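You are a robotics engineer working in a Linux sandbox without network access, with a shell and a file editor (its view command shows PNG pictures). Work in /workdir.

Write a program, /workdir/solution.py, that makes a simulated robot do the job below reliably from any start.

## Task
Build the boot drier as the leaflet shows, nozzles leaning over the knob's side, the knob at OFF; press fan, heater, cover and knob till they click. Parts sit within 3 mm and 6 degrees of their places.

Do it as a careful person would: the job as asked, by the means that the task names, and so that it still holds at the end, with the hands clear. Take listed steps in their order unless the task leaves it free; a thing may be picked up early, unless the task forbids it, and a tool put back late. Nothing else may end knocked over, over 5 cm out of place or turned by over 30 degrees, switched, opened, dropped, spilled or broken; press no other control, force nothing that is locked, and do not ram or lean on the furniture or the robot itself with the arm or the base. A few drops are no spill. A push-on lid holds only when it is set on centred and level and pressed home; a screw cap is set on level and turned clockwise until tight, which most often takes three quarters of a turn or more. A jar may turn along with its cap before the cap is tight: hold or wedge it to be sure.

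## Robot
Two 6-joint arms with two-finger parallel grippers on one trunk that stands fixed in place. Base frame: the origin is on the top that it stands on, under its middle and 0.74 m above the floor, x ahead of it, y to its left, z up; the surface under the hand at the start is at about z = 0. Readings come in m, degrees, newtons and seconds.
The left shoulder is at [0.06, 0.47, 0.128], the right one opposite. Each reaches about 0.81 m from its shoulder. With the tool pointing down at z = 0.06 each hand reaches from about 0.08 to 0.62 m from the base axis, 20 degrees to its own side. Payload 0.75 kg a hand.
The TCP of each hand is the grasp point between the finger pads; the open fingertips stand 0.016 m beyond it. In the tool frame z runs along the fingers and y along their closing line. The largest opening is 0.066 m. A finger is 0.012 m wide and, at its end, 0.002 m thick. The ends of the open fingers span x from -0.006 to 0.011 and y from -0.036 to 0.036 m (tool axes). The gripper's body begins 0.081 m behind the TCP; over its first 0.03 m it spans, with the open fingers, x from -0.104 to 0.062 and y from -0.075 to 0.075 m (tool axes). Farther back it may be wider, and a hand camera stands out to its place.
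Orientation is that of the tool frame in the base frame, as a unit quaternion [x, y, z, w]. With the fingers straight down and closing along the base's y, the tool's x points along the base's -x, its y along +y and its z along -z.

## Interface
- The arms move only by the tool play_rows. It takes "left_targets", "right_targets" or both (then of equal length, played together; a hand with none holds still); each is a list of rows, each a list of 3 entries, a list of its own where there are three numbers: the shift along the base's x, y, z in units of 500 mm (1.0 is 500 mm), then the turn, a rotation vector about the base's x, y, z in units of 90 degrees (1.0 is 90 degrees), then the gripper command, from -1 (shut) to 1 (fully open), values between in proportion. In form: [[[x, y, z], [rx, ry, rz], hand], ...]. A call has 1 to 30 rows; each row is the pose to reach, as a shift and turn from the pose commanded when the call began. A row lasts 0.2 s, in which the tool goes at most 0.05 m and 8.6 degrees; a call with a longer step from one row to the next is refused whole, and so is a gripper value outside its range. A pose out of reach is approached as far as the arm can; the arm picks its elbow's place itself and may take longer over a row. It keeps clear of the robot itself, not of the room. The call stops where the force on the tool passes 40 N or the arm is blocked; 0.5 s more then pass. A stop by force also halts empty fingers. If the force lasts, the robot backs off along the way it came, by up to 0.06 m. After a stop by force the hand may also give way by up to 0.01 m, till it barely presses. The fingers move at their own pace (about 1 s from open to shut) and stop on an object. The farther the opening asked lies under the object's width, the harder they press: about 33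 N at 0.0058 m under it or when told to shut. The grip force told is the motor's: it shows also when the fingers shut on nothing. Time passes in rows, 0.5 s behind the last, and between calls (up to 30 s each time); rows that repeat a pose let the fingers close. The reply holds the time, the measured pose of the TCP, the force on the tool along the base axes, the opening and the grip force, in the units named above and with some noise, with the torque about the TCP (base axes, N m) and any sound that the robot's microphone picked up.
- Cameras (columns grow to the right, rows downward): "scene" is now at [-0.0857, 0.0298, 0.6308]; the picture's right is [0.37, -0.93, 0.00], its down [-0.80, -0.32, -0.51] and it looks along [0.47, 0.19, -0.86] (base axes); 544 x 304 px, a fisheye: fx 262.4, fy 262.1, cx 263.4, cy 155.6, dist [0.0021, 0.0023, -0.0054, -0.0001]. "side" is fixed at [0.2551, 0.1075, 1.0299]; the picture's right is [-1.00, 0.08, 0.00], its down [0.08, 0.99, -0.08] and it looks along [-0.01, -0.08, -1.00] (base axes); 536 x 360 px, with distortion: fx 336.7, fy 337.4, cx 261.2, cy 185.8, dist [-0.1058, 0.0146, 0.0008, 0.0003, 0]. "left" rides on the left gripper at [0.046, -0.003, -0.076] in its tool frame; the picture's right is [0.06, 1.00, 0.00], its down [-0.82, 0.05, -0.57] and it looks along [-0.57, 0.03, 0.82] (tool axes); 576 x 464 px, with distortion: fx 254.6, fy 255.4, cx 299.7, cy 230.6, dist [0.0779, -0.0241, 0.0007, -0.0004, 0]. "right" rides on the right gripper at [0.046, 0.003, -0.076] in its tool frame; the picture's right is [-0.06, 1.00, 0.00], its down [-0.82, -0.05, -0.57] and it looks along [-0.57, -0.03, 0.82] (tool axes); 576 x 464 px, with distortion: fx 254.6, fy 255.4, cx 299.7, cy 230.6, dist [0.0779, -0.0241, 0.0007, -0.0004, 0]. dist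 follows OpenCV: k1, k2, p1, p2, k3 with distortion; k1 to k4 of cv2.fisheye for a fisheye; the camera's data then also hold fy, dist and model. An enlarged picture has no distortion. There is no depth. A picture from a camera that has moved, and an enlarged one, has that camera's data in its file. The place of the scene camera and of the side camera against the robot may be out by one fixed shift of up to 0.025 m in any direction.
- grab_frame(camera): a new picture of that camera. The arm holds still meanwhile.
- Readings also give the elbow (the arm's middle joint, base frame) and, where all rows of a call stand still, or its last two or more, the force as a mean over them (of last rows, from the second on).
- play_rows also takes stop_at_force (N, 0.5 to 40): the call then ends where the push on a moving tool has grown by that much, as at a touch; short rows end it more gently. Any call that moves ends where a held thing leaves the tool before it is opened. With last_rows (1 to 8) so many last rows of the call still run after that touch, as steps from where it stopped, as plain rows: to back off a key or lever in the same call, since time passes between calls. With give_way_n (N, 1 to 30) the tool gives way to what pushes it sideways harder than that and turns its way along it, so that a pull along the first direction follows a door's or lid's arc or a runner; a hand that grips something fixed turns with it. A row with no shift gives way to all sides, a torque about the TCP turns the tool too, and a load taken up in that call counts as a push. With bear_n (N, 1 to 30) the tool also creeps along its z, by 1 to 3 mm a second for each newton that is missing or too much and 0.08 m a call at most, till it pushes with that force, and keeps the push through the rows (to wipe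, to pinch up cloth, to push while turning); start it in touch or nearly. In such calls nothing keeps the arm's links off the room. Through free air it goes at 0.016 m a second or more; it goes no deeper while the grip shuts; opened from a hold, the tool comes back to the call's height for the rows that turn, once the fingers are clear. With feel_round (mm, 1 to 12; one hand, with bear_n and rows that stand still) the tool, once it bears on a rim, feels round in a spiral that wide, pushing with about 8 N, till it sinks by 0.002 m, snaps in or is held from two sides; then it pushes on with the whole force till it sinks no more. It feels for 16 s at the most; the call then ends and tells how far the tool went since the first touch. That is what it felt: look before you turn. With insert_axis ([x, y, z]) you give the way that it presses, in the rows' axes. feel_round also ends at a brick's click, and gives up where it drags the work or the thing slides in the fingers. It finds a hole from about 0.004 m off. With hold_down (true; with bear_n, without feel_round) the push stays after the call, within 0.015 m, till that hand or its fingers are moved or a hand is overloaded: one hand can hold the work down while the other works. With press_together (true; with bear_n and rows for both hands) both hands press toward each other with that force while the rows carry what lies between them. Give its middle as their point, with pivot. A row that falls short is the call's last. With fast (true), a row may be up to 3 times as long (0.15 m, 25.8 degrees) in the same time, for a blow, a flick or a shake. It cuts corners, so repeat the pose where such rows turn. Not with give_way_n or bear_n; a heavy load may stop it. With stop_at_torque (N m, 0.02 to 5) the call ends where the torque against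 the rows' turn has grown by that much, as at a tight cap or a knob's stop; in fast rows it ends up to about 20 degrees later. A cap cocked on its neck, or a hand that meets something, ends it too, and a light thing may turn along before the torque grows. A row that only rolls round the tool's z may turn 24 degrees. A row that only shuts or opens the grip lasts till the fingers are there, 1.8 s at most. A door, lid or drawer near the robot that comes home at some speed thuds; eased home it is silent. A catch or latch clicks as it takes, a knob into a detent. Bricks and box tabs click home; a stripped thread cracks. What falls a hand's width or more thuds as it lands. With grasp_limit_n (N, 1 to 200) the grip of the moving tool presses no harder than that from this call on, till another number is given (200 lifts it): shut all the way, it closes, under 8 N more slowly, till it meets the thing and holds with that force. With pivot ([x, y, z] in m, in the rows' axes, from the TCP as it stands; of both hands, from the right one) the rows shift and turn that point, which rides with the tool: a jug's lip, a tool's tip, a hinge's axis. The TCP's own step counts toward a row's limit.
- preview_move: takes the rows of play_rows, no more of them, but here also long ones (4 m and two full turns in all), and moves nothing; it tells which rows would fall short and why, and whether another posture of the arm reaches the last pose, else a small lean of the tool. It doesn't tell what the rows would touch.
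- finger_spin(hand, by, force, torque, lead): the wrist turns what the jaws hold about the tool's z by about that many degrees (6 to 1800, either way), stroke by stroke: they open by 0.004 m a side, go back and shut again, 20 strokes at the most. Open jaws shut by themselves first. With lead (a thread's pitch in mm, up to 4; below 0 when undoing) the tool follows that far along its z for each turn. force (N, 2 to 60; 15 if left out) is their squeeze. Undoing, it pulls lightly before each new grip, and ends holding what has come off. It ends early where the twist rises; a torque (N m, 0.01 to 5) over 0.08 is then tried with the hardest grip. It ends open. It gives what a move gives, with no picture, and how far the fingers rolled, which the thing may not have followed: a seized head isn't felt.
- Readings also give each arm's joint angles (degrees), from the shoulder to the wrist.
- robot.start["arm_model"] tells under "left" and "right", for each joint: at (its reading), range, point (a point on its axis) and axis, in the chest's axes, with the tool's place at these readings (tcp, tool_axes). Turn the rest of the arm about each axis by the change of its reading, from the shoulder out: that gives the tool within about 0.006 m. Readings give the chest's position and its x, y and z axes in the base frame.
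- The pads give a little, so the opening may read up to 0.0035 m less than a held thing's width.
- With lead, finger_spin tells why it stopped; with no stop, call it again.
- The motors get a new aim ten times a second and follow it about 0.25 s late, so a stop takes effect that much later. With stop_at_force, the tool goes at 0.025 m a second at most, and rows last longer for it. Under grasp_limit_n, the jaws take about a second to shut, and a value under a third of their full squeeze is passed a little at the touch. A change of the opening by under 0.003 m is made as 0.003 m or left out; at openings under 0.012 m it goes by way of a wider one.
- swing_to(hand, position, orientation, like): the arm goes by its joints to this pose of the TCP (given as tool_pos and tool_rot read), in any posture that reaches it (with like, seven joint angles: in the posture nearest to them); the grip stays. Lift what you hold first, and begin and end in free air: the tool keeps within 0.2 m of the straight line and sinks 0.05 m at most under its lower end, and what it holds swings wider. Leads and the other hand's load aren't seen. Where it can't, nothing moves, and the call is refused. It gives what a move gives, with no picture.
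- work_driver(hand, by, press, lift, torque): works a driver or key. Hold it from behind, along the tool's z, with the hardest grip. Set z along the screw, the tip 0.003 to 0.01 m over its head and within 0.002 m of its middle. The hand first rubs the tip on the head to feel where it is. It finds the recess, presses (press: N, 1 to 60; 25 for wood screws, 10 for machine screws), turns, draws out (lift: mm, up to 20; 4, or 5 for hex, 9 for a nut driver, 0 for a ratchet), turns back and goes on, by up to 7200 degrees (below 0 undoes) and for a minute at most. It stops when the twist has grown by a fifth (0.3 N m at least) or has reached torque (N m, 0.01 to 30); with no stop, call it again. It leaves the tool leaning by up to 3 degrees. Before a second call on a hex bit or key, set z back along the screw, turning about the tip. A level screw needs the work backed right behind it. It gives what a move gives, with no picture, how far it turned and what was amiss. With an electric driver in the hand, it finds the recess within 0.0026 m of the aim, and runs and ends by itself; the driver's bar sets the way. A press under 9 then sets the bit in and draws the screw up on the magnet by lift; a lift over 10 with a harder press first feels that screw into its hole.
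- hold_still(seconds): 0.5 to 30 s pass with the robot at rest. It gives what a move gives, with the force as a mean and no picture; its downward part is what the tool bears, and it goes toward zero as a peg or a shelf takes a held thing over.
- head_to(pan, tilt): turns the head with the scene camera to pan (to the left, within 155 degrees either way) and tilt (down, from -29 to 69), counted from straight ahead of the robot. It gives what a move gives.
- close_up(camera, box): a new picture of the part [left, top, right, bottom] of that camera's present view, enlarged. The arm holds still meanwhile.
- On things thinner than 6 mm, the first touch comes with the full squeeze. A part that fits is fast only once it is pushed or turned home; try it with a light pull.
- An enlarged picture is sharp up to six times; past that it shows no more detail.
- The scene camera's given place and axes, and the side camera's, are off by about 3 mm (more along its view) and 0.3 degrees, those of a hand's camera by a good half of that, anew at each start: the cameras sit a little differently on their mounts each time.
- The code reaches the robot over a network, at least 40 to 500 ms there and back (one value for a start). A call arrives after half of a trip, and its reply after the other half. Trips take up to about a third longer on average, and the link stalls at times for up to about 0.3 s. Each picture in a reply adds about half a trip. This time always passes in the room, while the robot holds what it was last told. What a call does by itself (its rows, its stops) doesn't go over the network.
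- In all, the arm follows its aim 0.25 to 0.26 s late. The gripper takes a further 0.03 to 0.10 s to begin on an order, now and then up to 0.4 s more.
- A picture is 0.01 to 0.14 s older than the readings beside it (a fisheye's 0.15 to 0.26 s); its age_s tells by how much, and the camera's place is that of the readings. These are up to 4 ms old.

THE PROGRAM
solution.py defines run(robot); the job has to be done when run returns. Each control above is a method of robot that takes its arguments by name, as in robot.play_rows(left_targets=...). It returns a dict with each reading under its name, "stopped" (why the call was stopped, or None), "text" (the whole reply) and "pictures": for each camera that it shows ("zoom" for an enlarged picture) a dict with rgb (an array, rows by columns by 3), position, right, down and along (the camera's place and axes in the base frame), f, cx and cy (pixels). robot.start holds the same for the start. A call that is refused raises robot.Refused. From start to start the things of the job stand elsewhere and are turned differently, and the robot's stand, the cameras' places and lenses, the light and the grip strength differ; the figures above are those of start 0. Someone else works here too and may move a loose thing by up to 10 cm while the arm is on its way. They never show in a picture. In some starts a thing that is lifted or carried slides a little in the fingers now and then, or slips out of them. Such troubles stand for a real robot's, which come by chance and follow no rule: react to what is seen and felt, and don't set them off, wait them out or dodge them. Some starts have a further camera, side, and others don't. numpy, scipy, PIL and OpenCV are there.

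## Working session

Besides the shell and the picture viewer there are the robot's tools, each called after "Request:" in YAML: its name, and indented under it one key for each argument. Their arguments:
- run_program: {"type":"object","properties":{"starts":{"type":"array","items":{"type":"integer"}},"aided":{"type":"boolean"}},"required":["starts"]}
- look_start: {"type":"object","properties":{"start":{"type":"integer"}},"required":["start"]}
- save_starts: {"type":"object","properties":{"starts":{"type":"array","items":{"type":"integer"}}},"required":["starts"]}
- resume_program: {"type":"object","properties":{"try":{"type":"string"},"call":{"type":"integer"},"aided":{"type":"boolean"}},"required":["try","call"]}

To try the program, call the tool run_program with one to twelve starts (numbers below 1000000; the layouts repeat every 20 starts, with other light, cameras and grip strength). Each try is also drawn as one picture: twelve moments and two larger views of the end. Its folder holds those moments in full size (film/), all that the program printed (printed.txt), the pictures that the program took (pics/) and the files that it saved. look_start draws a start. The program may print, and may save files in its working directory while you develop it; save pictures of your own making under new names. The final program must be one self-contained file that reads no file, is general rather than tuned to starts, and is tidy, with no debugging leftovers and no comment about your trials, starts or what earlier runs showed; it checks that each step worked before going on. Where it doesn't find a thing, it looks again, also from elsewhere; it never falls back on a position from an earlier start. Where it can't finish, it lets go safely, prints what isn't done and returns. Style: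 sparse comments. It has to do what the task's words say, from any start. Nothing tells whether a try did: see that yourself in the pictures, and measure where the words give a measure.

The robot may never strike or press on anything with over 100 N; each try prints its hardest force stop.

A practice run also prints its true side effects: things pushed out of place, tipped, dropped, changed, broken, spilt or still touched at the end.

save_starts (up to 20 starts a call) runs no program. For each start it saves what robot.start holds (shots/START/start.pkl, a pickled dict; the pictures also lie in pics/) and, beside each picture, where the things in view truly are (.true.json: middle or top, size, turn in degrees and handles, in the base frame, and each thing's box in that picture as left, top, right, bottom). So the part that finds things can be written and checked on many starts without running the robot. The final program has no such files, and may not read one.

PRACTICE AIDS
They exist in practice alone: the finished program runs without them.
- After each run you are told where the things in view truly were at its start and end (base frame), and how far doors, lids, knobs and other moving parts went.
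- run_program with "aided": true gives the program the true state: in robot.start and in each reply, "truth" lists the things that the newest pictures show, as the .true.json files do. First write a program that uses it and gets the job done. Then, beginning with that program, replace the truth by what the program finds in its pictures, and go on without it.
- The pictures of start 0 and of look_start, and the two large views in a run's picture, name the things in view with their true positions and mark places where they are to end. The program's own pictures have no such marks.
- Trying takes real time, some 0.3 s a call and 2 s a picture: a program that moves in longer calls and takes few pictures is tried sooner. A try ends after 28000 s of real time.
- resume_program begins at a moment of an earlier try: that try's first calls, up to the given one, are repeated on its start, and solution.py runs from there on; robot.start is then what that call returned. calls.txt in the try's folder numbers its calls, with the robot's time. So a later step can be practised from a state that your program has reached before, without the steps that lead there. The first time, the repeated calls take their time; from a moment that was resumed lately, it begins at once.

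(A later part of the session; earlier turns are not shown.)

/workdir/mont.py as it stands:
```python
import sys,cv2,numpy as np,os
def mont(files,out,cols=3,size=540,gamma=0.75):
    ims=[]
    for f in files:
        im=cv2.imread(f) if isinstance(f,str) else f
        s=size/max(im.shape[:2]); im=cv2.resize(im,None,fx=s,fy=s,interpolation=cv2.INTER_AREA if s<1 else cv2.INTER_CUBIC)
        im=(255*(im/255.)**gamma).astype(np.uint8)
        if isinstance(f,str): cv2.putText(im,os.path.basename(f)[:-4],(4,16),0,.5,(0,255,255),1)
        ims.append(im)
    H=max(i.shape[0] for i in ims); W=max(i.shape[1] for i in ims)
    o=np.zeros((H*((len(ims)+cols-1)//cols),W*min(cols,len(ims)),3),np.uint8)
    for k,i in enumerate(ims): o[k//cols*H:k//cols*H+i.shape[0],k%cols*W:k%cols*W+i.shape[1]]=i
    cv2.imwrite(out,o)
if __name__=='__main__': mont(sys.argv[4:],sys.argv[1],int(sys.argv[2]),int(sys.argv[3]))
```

View /workdir/runs/015_start5/film.png

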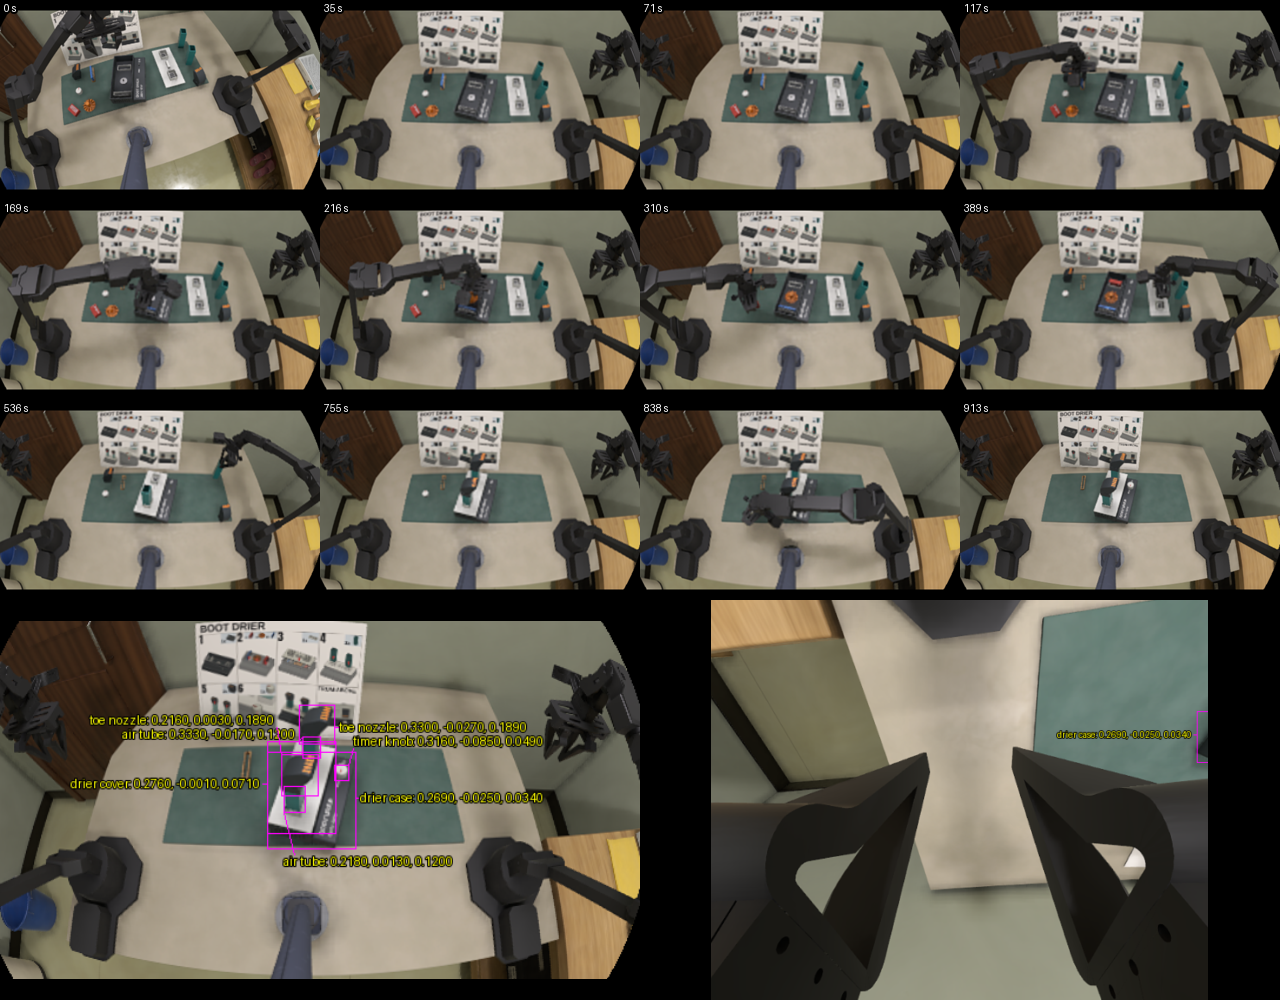

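```bash
cd /workdir && for s in 3 5 6; do echo == $s; grep "SEATED\|END\|TROUBLE\|TEXT" runs/015_start$s/log.txt | cut -d' ' -f3- | cut -c1-90 | grep -v "None snap" | awk '/END/{printf "%s | ", substr($0,5); next} {print}'; echo; done
```

```text
== 3
SEATED filter snap False done True [ 0.1 -0.5  0.1  0.4  0.8  0. ]
SEATED fan snap True done True [-0.1 -0.  -0.  -0.1 -0.3  0.2]
SEATED heater snap True done True [ 0.   0.1  0.3 -0.  -0.2 -0.2]
SEATED cover snap True done True [-0.   0.2  0.5 -0.2 -0.1 -0. ]
SEATED tube snap False done True [-0.1 -0.2  0.2  0.  -0.2 -0.4]
SEATED tube snap False done True [ 0.2 -0.1  0.2  0.   0.   0. ]
SEATED nozzle snap False done True [ 0.1 -0.6 -0.2  0.2  0.3 -0. ]
SEATED nozzle snap False done True [0.1 0.2 0.2 0.4 0.  0.2]
SEATED knob snap True done True [ 0.  -0.2 -0.6  0.3 -0.7 -0.4]
filter [ 0.1 -0.5  0.4  0.5  1.1  0. ] | fan [-0.  -0.1  0.4 -0.4 -0.1  0.3] | heater [ 0.1  0.1  0.3 -0.  -0.2 -0.2] | cover [ 0.   0.3  0.4 -0.3 -0.1 -0. ] | tube [ 0.1 -0.4  0.4  0.  -0.2 -0.3] | tube [ 0.3 -0.1  0.4 -0.2  0.   0.1] | nozzle [ 0.1 -0.6 -0.2  0.3  0.2  0. ] | nozzle [ 0.1  0.3  0.2  0.5 -0.   0.3] | knob [-0.  -0.1 -0.8  0.3 -0.8 -0.4] | 
== 5
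SEATED filter snap False done True [-0.3  0.3 -0.2 -0.3 -0.6 -0.2]
SEATED fan snap True done True [-0.   0.   0.2  0.   0.3 -0.1]
SEATED heater snap True done True [ 0.1  0.   0.1 -0.1 -0.2  0. ]
SEATED cover snap True done True [ 0.3  0.   0.1  0.  -0.1  0. ]
SEATED tube snap False done True [-0.3  0.5  0.4 -0.  -0.  -0.1]
SEATED tube snap False done True [ 0.  -0.1  0.2 -0.   0.1 -0.3]
SEATED nozzle snap False done True [ 0.6 -0.4  0.7  0.4 -0.2  0.1]
SEATED nozzle snap False done True [-0.2 -0.2 -0.1  0.5 -0.3 -0.2]
SEATED knob snap True done True [-0.  -0.2 -0.9 -0.3  0.7 -0.2]
filter [-0.3  0.4  0.  -0.2 -0.8  0.1] | fan [-0.   0.1  0.2  0.2  0.1 -0.1] | heater [-0.1  0.   0.4 -0.1 -0.1  0.1] | cover [ 0.3  0.  -0.1  0.1 -0.1 -0. ] | tube [-0.1  0.2  0.5  0.   0.2  0.1] | tube [-0.1 -0.3  0.5 -0.2  0.2 -0.3] | nozzle [ 0.6 -0.4  0.8  0.4 -0.3  0.2] | nozzle [-0.3 -0.1 -0.1  0.5 -0.2 -0.2] | knob [-0.  -0.2 -1.  -0.3  0.9 -0.1] | 
== 6
SEATED filter snap False done True [-0.4 -0.2  0.3  0.2 -0.6  0.3]
SEATED fan snap True done True [-0.  -0.1  0.  -0.3  0.  -0.1]
SEATED heater snap True done True [ 0.8  0.2  0.5  0.3 -0.6  0.2]
SEATED cover snap True done True [ 0.   0.1  0.1 -0.4 -0.1 -0.2]
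SEATED tube snap False done False [-0.  -0.1  2.4  0.6  0.2 -0. ]
SEATED tube snap False done True [-0.4 -0.2  0.4  0.3  0.   0.1]
SEATED tube snap False done True [ 0.3  0.   0.5  0.1 -0.2  0.1]
SEATED nozzle snap False done True [-0.3  0.1  0.4  0.4 -0.   0. ]
SEATED nozzle snap False done True [ 0.  -0.3 -0.  -0.3  0.3 -0.1]
SEATED knob snap True done True [-0.  -0.1 -0.9  0.2 -0.  -0.5]
filter [-0.2 -0.3  0.1  0.1 -0.9  0.2] | fan [ 0.  -0.1 -0.1 -0.3  0.  -0.1] | heater [ 0.7  0.1  0.3  0.2 -0.6  0.2] | cover [ 0.1  0.1  0.3 -0.3 -0.1 -0.3] | tube [-0.6 -0.2  0.4  0.2  0.1 -0. ] | tube [ 0.2 -0.1  0.7  0.3 -0.2 -0.3] | nozzle [-0.4  0.2  0.5  0.5  0.   0. ] | nozzle [-0.2 -0.2  0.1  0.2  0.2 -0. ] | knob [ 0.1 -0.3 -1.1 -0.7  0.1 -0.2] | 
```

```bash
cd /workdir && grep -v "obs\|glide\|sight\|grip\|swing\|bear\|None snap" runs/015_start0/log.txt | cut -c1-130 | head -90; grep -n -B8 -m1 "TROUBLE" runs/015_start0/log.txt | cut -c1-130
```

```text
19 16 SURVEY []
27 65 CAL left [ 0.2  1.2 -1.1  2.2  3.8  1.2]
36 91 CAL right [-0.5 -0.9  0.1  4.  -0.8  0.1]
37 98 PICK left filter 8 lean 0 [407.1 195.6  23.8] tilt 0
51 126  in hand [-0.3  0.1 -0.1  0.  -2.4  0.1]
51 126 INSERT filter lean 2
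54 131 TROUBLE ("the filter isn't in the hand as it was",)
72 148 SURVEY []
72 148 INSERT filter lean 2
76 162 TROUBLE ("the filter isn't in the hand as it was",)
94 178 SURVEY []
94 178 INSERT filter lean 2
98 193 TROUBLE ("the filter isn't in the hand as it was",)
116 209 SURVEY []
116 209 INSERT filter lean 2
120 224 TROUBLE ("the filter isn't in the hand as it was",)
138 240 SURVEY []
138 240 INSERT filter lean 2
142 254 INSERT filter lean 5
145 259 TROUBLE ("the filter isn't in the hand as it was",)
163 275 SURVEY []
163 275 INSERT filter lean 5
195 330 SEATED filter snap False done True [ 0.5  0.3  0.1 -0.1 -0.   0.1]
195 330 PICK left fan 16 lean 0 [224.1 219.1  20.7] tilt 0
207 355  in hand [-0.3  0.2 -0.1 -0.1  0.1  0.1]
207 355 INSERT fan lean 0
245 409 SEATED fan snap True done True [ 0.  -0.   0.3 -0.1  0.4 -0.2]
245 409 PICK left heater 56 lean 55 [371.3 253.9  14.9] tilt 90
256 439 TEXT play_rows [] stopped in row 8 (left hand): the held thing left the tool; the commanded pose is now the measured one N
256 439 TROUBLE ('stopped in row 8 (left hand): the held thing left the tool; the commanded pose is now the measured one',)
274 452 SURVEY []
274 452 PICK left heater 56 lean 50 [371.1 254.7  15.4] tilt 90
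289 492  in hand [3.6 0.1 2.2 0.  1.  0.3]
289 492 INSERT heater lean 39
382 606 TROUBLE ("the heater won't go in",)
400 622 SURVEY []
400 622 SET heater [380. 420.   0.]
412 653 PICK left heater 18 lean 0 [380.1 421.   16.7] tilt 0
425 678  in hand [-0.   0.   0.3  0.5  0.2  0.1]
425 678 INSERT heater lean 1
461 731 SEATED heater snap True done True [-0.   0.   0.2  0.3 -0.2  0.1]
462 740 PICK right cover 40 lean 10 [ 335.1 -159.5   22.2] tilt 0
475 766 TEXT play_rows [] stopped in row 8 (right hand): the held thing left the tool; the commanded pose is now the measured one 
475 766 TROUBLE ('stopped in row 8 (right hand): the held thing left the tool; the commanded pose is now the measured one',)
493 779 SURVEY []
493 779 PICK right cover 40 lean 10 [ 335.1 -159.4   22.2] tilt 0
509 817  in hand [-0.7 -0.   0.5  0.  -0.1 -0.4]
509 817 INSERT cover lean 10
566 895 SEATED cover snap True done True [ 0.2  0.   0.2  0.1 -0.   0. ]
566 895 PICK right tube 36 lean 15 [ 371.7 -259.3   61. ] tilt 0
580 923  in hand [ 0.5  0.1 -0.8 -0.1  0.1 -0.2]
580 923 INSERT tube lean 15
618 979 SEATED tube snap False done True [-0.  -0.3  0.4  0.   0.3  0.1]
618 979 PICK right tube 28 lean 30 [ 444.3 -265.5   61.1] tilt 0
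630 1005  in hand [-0.2  1.  -0.9 -0.6  0.1 -0.5]
630 1005 INSERT tube lean 30
669 1067 SEATED tube snap False done False [-0.7 -3.6  0.4 -0.1 -0.1 -9.9]
671 1078 PICK left tube 28 lean 0 [310.9  91.3 119.6] tilt 0
685 1110  in hand [ 1.8  0.2 -0.3 -0.2  0.8  0. ]
685 1110 INSERT tube lean 1
717 1156 SEATED tube snap False done True [-0.2  0.1 -0.1  0.   0.6 -0.1]
718 1165 PICK right nozzle 43 lean 15 [ 233.6 -267.6   40.5] tilt 0
731 1192  in hand [ 1.1  0.2 -0.3 -0.6  0.1 -0.1]
731 1192 INSERT nozzle lean 15
768 1250 SEATED nozzle snap False done True [-0.2 -0.4 -0.2 -0.2 -0.2 -0.1]
770 1260 PICK left nozzle 43 lean 0 [447.1 281.8  40. ] tilt 0
783 1285  in hand [ 0.6 -0.   0.8  0.3 -0.2 -0. ]
783 1285 INSERT nozzle lean 0
813 1333 SEATED nozzle snap False done True [-0.1  0.3  0.1  0.3 -0.3 -0.1]
813 1333 PICK left knob 30 lean 2 [296.4 279.9  15.4] tilt 2
827 1372  in hand [ 0.1  0.4  0.  -0.1  0.9  0.6]
827 1372 SET knob [120. 180.   0.]
841 1411 PICK right knob 30 lean 45 [119.  179.7   9.1] tilt 0
846 1430 TROUBLE ("the knob isn't where it was",)
865 1448 SURVEY []
865 1448 PICK right knob 30 lean 45 [118.9 182.2   9.1] tilt 0
870 1485 TROUBLE ("the knob isn't where it was",)
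889 1503 SURVEY []
889 1503 PICK left knob 30 lean 0 [118.8 182.3   9. ] tilt 0
902 1552 TROUBLE ("the knob isn't in the hand as it was",)
920 1568 SURVEY []
920 1568 SET knob [120. 180.   0.]
923 1585 TROUBLE ("the knob isn't in the hand as it was",)
941 1601 SURVEY []
941 1601 SET knob [120. 180.   0.]
944 1618 TROUBLE ("the knob isn't in the hand as it was",)
962 1635 SURVEY []
962 1635 SET knob [120. 180.   0.]
965 1652 TROUBLE ("the knob isn't in the hand as it was",)
983 1668 SURVEY []
91-50 126   glide l [ 0.  0. 31.  0.  0.  0.] err [ 0.6 -0.3 -0.3 -0.1 -0.   0.2] F [ 0.5 -1.1  0.5] 
92-51 126    obs v24 filter True 0.39 178 [-1.   0.1  0.3 -0.  -2.2 -0.1] 
93-51 126  in hand [-0.3  0.1 -0.1  0.  -2.4  0.1]
94-51 126 INSERT filter lean 2
95-52 131   swing l 2 [-73.3  21.5  82.8  -2.3  74.7  -7.3] err [-0.   0.1  0.1  0.3 -0.  -0.1]
96-54 131    obs v25 case True 0.40 349 [ 0.1  0.1 -0.1  0.   0.  -0. ] 
97-54 131    obs v26 board+ True 0.61 308 [-0.3 -3.6  1.3 -0.3 -0.3  0.1] 
98-54 131    obs v26 filter False 0.29 176 [ 0.2 -0.9 -0.7 -0.8 -0.5 -0.1] 
99:54 131 TROUBLE ("the filter isn't in the hand as it was",)
```

```bash
cd /workdir && grep -B3 'TROUBLE ("the knob' runs/015_start0/log.txt | head -22 | cut -c1-120; grep -B6 'SEATED tube snap False done False' runs/015_start0/log.txt | cut -c1-120;  cat > sh.py <<'E'
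import sys
from mont import mont
run=sys.argv[1]; ns=[int(x) for x in sys.argv[2:]]
import glob,os
d=glob.glob('runs/'+run)[0]
mont([f for n in ns for f in ['%s/v%03d.jpg'%(d,n)] if os.path.exists(f)],'v/m.png',min(3,len(ns)) if len(ns)!=4 else 2,500 if len(ns)>4 else 600)
E

```

```text
845 1430   swing r 3 [85.4 38.8 75.9 -3.7 21.2 -0.2] err [ 0.1 -0.2  0.1 -0.1 -0.1  0.3]
846 1430    obs v349 board+ True 0.44 165 [ 2.3  1.1 -2.3 -0.4  0.7 -0.7] 
846 1430    obs v349 knob False 0.23 195 [ 1.6  1.4  0.6 -0.2  0.2 -0.6] 
846 1430 TROUBLE ("the knob isn't where it was",)
--
869 1485   swing r 3 [85.2 39.5 74.5 -3.9 22.   0.1] err [ 0.1 -0.1  0.1 -0.5 -0.1  0.6]
870 1485    obs v362 board+ True 0.42 169 [ 2.5  0.2 -1.2 -0.1  0.2 -0.4] 
870 1485    obs v362 knob False 0.24 200 [ 1.1  1.3 -0.3  0.1  0.2 -0.8] 
870 1485 TROUBLE ("the knob isn't where it was",)
--
900 1549   glide l [ 0.  0. 14.  0.  0.  0.] err [ 0.7  0.3 -0.5 -0.1 -0.2  0.1] F [ 0.5 -0.3 -2.4] push 0
901 1552   glide l [ 0.  0. 31.  0.  0.  0.] err [ 0.5 -0.5  0.  -0.1 -0.   0.2] F [-0.5 -0.6 -1.6] 
902 1552    obs v378 knob False 0.27 273 [ 0.2  0.1 -0.4  0.3  1.3  0. ] 
902 1552 TROUBLE ("the knob isn't in the hand as it was",)
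--
923 1585    obs v390 case True 0.73 75 [-0.1  0.1  0.4 -0.1 -0.  -0.1] 
923 1585    obs v390 cover True 0.59 180 [ 0.4 -0.2 -0.1  0.   0.   0. ] 
923 1585    obs v390 knob False 0.28 273 [ 0.1  0.1 -0.5  0.4  1.6  0. ] 
923 1585 TROUBLE ("the knob isn't in the hand as it was",)
--
944 1618    obs v402 case True 0.83 77 [-0.1  0.   0.4 -0.1 -0.1 -0.1] 
944 1618    obs v402 cover True 0.64 182 [ 0.4 -0.2 -0.2  0.1  0.   0. ] 
669 1067    obs v293 cover True 0.58 358 [ 0.2  0.  -0.3 -0.  -0.  -0. ] 
669 1067    obs v294 case True 0.44 129 [ 0.3  0.6  0.1  0.  -0.  -0.1] 
669 1067    obs v294 cover True 0.57 449 [-0.2 -0.3 -0.3  0.   0.   0.1] 
669 1067  sight 
669 1067    obs v294 tube True 0.64 349 [-0.1 -0.1  0.6  0.1 -0.1  0. ] 
669 1067    obs v293 tube True 0.65 88 [ 0.9 -3.5  0.  -0.1 -0.  -9.9] JUMP from 0.24
669 1067 SEATED tube snap False done False [-0.7 -3.6  0.4 -0.1 -0.1 -9.9]
```

```bash
cd /workdir && python3 sh.py 015_start0 24 26 293 349 378 390
```

```text
(no output)
```

View /workdir/v/m.png

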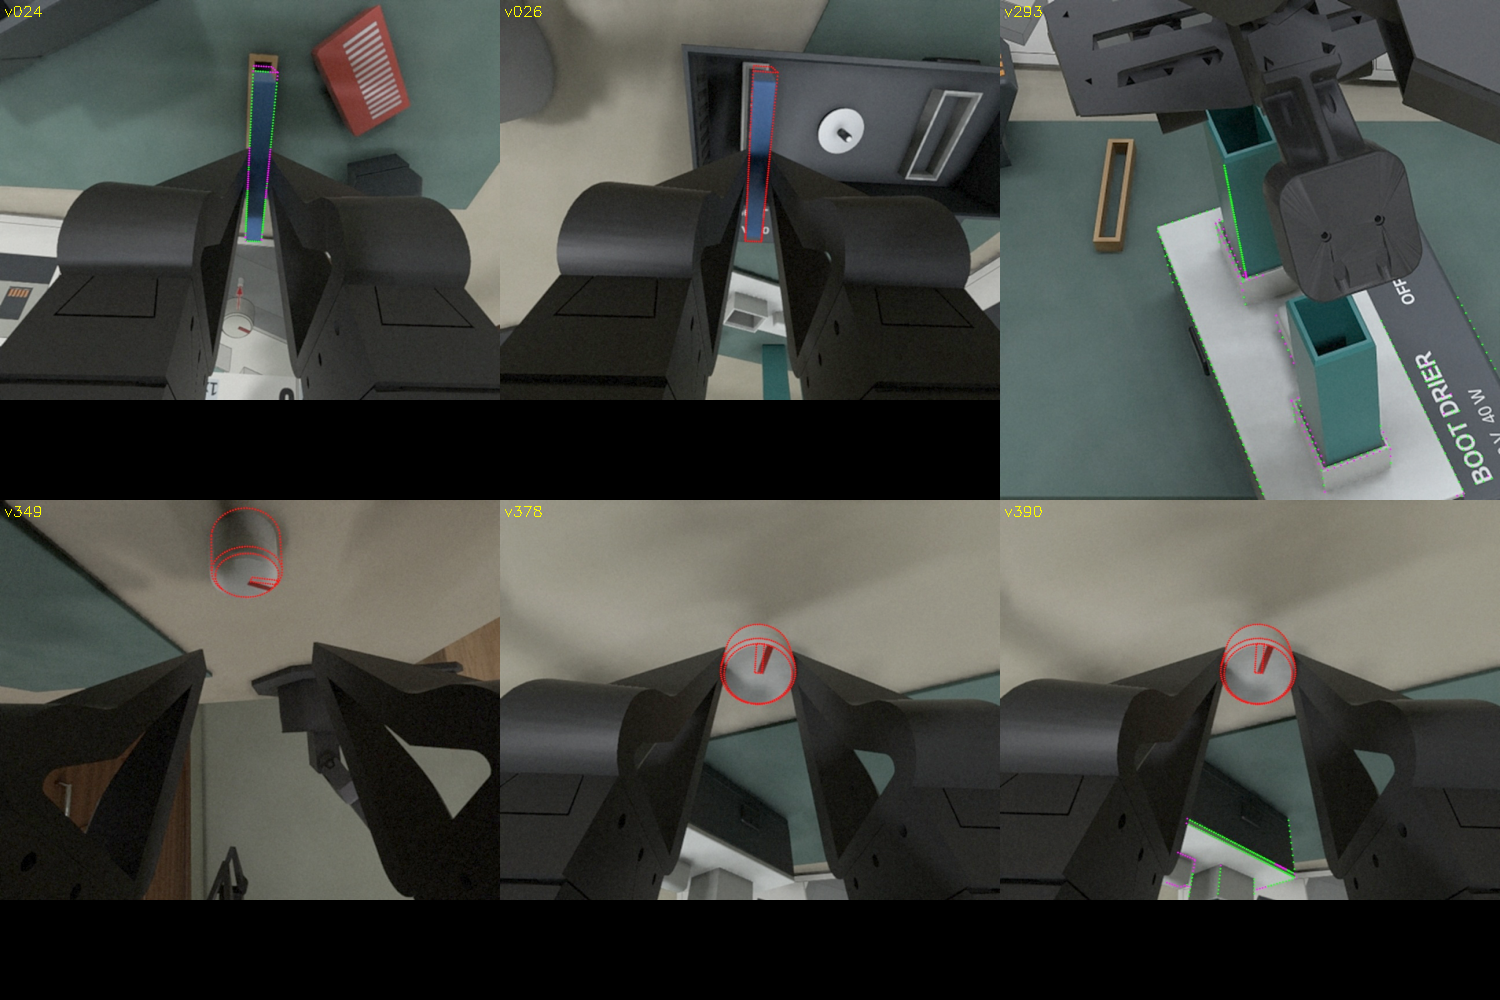

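```bash
cd /workdir && awk '/PICK left knob/{c++} c>=1' runs/015_start0/log.txt | grep "knob" | head -24 | cut -c1-110; awk '/INSERT heater/{c++} c==1' runs/015_start0/log.txt | grep "sight\|bear\|JUMP\|False" | head -40 | cut -c1-100
```

```text
813 1333 PICK left knob 30 lean 2 [296.4 279.9  15.4] tilt 2
817 1355    obs v343 knob True 0.69 188 [-2.1 -1.4 -2.5 -0.1 -0.1  0. ] 
819 1359    obs v344 knob True 0.60 233 [-0.8 -1.2 -2.  -0.  -0.1 -0.3] 
821 1361    obs v345 knob True 0.53 263 [-0.7 -0.8 -1.  -0.  -0.2 -0.2] 
827 1372    obs v346 knob True 0.38 274 [ 0.1 -0.5 -0.1  0.6 -1.  -0.6] 
827 1372 SET knob [120. 180.   0.]
829 1380    obs v347 knob True 0.34 275 [ 0.1  0.7  0.2  1.3 -0.3 -0.1] 
839 1398    obs v348 knob True 0.36 195 [-0.5  0.6 -1.5  0.7 -0.3  0.1] 
841 1411 PICK right knob 30 lean 45 [119.  179.7   9.1] tilt 0
846 1430    obs v349 knob False 0.23 195 [ 1.6  1.4  0.6 -0.2  0.2 -0.6] 
846 1430 TROUBLE ("the knob isn't where it was",)
857 1448    obs v353 knob True 0.31 211 [ 2.6  4.8 -6.3 -0.1  0.2 -0.2] 
865 1448 PICK right knob 30 lean 45 [118.9 182.2   9.1] tilt 0
870 1485    obs v362 knob False 0.24 200 [ 1.1  1.3 -0.3  0.1  0.2 -0.8] 
870 1485 TROUBLE ("the knob isn't where it was",)
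881 1503    obs v366 knob True 0.32 212 [ 1.7  1.4 -5.9 -0.1  0.2 -0.1] 
889 1503 PICK left knob 30 lean 0 [118.8 182.3   9. ] tilt 0
893 1536    obs v375 knob True 0.32 192 [ 0.3 -0.4 -1.3  0.   0.1  0.1] 
895 1540    obs v376 knob True 0.34 235 [ 0.4 -0.3 -1.1 -0.   0.1 -0. ] 
897 1543    obs v377 knob True 0.35 264 [ 0.3 -0.2 -0.5 -0.   0.1  0. ] 
902 1552    obs v378 knob False 0.27 273 [ 0.2  0.1 -0.4  0.3  1.3  0. ] 
902 1552 TROUBLE ("the knob isn't in the hand as it was",)
920 1568 SET knob [120. 180.   0.]
923 1585    obs v390 knob False 0.28 273 [ 0.1  0.1 -0.5  0.4  1.6  0. ] 
293 501  sight [ 1.1 -1.5 59.9  0.5 -0.6 -0.3]
296 506  sight [ 0.3 -0.  23.2  0.1 -0.  -0.3]
299 510  sight [ 0.5 -0.  17.4 -0.3 -0.3 -0.3]
299 510  bear 11
305 516  sight [ 0.7 -0.3 16.5  0.3 -0.2  0.3]
308 520  sight [ 1.7 -0.  22.5 -0.2 -1.2 -0.1]
311 524  sight [ 2.3  0.3 17.2  0.1 -1.   0.4]
314 527  sight [ 1.3 -0.2 17.5 -0.2 -0.1  0.3]
317 530  sight [ 1.6 -0.7 16.8 -0.3 -0.2  0. ]
317 530  bear 11
322 536  sight [ 2.2 -0.5 16.5 -0.2 -0.7 -0.2]
325 540  sight [ 3.   0.1 21.7  0.  -0.  -0.1]
328 543  sight [ 2.9 -0.2 17.   0.1  0.3 -0.1]
328 543  bear 11
334 550  sight [ 3.2 -0.4 16.7 -0.1 -0.1 -0.2]
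337 554  sight [-1.8  1.5 19.7  0.1  0.1 -0.2]
340 557  sight [-1.8  0.5 17.9 -0.1  0.2 -0.2]
340 557  bear 11
346 564  sight [-0.9 -0.2 16.5  0.1 -0.6 -0.2]
349 568  sight [ 0.5  2.4 21.2  0.1 -0.2 -0.1]
352 571  sight [ 1.   0.7 18.5 -0.3 -0.1  0.2]
355 575  sight [ 1.1  0.1 17.9 -0.3 -0.1  0.4]
358 578  sight [ 0.6  0.6 17.9 -0.4 -0.   0.1]
358 578  bear 11
365 586  sight [ 1.4 -0.  16.4  0.5 -0.7  0.5]
368 590  sight [ 0.5 -1.2 21.2 -0.  -0.2 -0.3]
371 594  sight [ 0.5 -0.6 17.1 -0.4  0.2 -0.9]
374 597  sight [ 0.4 -0.7 17.2 -0.4  0.2 -0.7]
377 600  sight [ 0.5 -0.8 17.2 -0.5  0.2 -0.8]
377 600  bear 11
382 606  sight [ 1.2 -0.6 16.3 -0.8 -0.8 -1.1]
403 639  bear 7
```

```bash
cd /workdir && awk '/INSERT heater/{c++} c==1' runs/015_start0/log.txt | sed -n '20,42p' | cut -c1-110;  grep "^305 " runs/015_start0/log.txt | head -2 | cut -c1-40
```

```text
299 510    obs v144 case True 0.52 708 [ 0.2  0.1  0.  -0.   0.  -0. ] 
299 510  sight [ 0.5 -0.  17.4 -0.3 -0.3 -0.3]
299 510  bear 11
300 512   glide l [-0.3 -0.2 -2.5  0.2  0.4  0.3] err [-0.5 -0.2  1.8 -0.   0.   0.3] F [-1.2  1.3  4.1] push 
301 514   glide l [ 0.   0.  -1.   0.  -0.  -0.3] err [ 0.2 -0.3  0.5  0.2  0.1  0.4] F [-3.8  2.7  4.9] push 
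302 515   glide l [ 0.   0.  -1.  -0.2 -0.1 -0.4] err [-0.  -0.1  0.9  0.3 -0.   0.4] F [ 1.2 -1.9 11.6] push 
305 516    obs v145 case+ True 0.49 666 [-0.1  0.   0.1 -0.  -0.   0. ] 
305 516    obs v146 board+ True 0.53 663 [-0.   0.2 -0.  -0.1 -0.1 -0. ] 
305 516    obs v146 heater True 0.52 397 [-0.1  0.  -0.3  0.1 -0.1  0. ] 
305 516    obs v145 heater True 0.53 531 [ 0.8  0.1 -0.7 -0.1  0.1 -0. ] 
305 516    obs v145 case True 0.58 634 [-0.  -0.   0.1 -0.   0.   0. ] 
305 516    obs v146 case True 0.53 710 [ 0.1  0.1 -0.  -0.   0.  -0. ] 
305 516  sight [ 0.7 -0.3 16.5  0.3 -0.2  0.3]
306 520   glide l [-0.7  0.1  6.  -0.4  0.1 -0.3] err [ 0.5  0.2  0.7 -0.2 -0.2 -0. ] F [ 0.9 -0.8 -0.8] 
308 520    obs v148 heater True 0.49 401 [-0.1 -0.  -1.1  0.2 -0.5  0. ] 
308 520    obs v147 heater True 0.55 527 [ 1.5  0.5 -3.   0.2 -0.5 -0. ] 
308 520    obs v147 case True 0.59 642 [-0. -0.  0. -0.  0.  0.] 
308 520    obs v148 case True 0.52 710 [-0.1  0.  -0.2  0.  -0.   0. ] 
308 520  sight [ 1.7 -0.  22.5 -0.2 -1.2 -0.1]
309 524   glide l [-1.1 -0.5 -6.3 -0.2  1.2  0.1] err [ 0.6  0.7  1.2  0.1 -0.   0.4] F [ 0.8 -0.9  0.4] 
311 524    obs v150 heater True 0.59 413 [ 0.2  0.1 -0.8  0.4 -0.9  0. ] 
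311 524    obs v149 heater True 0.53 525 [ 1.1  0.2 -1.6 -0.  -0.1  0. ] 
311 524    obs v149 case True 0.59 636 [-0. -0.  0. -0.  0.  0.] 
305 516    obs v145 case+ True 0.49 666 
305 516    obs v146 board+ True 0.53 663
```

```bash
cd /workdir && python3 sh.py 015_start0 145 146 343 345 346 353
```

```text
(no output)
```

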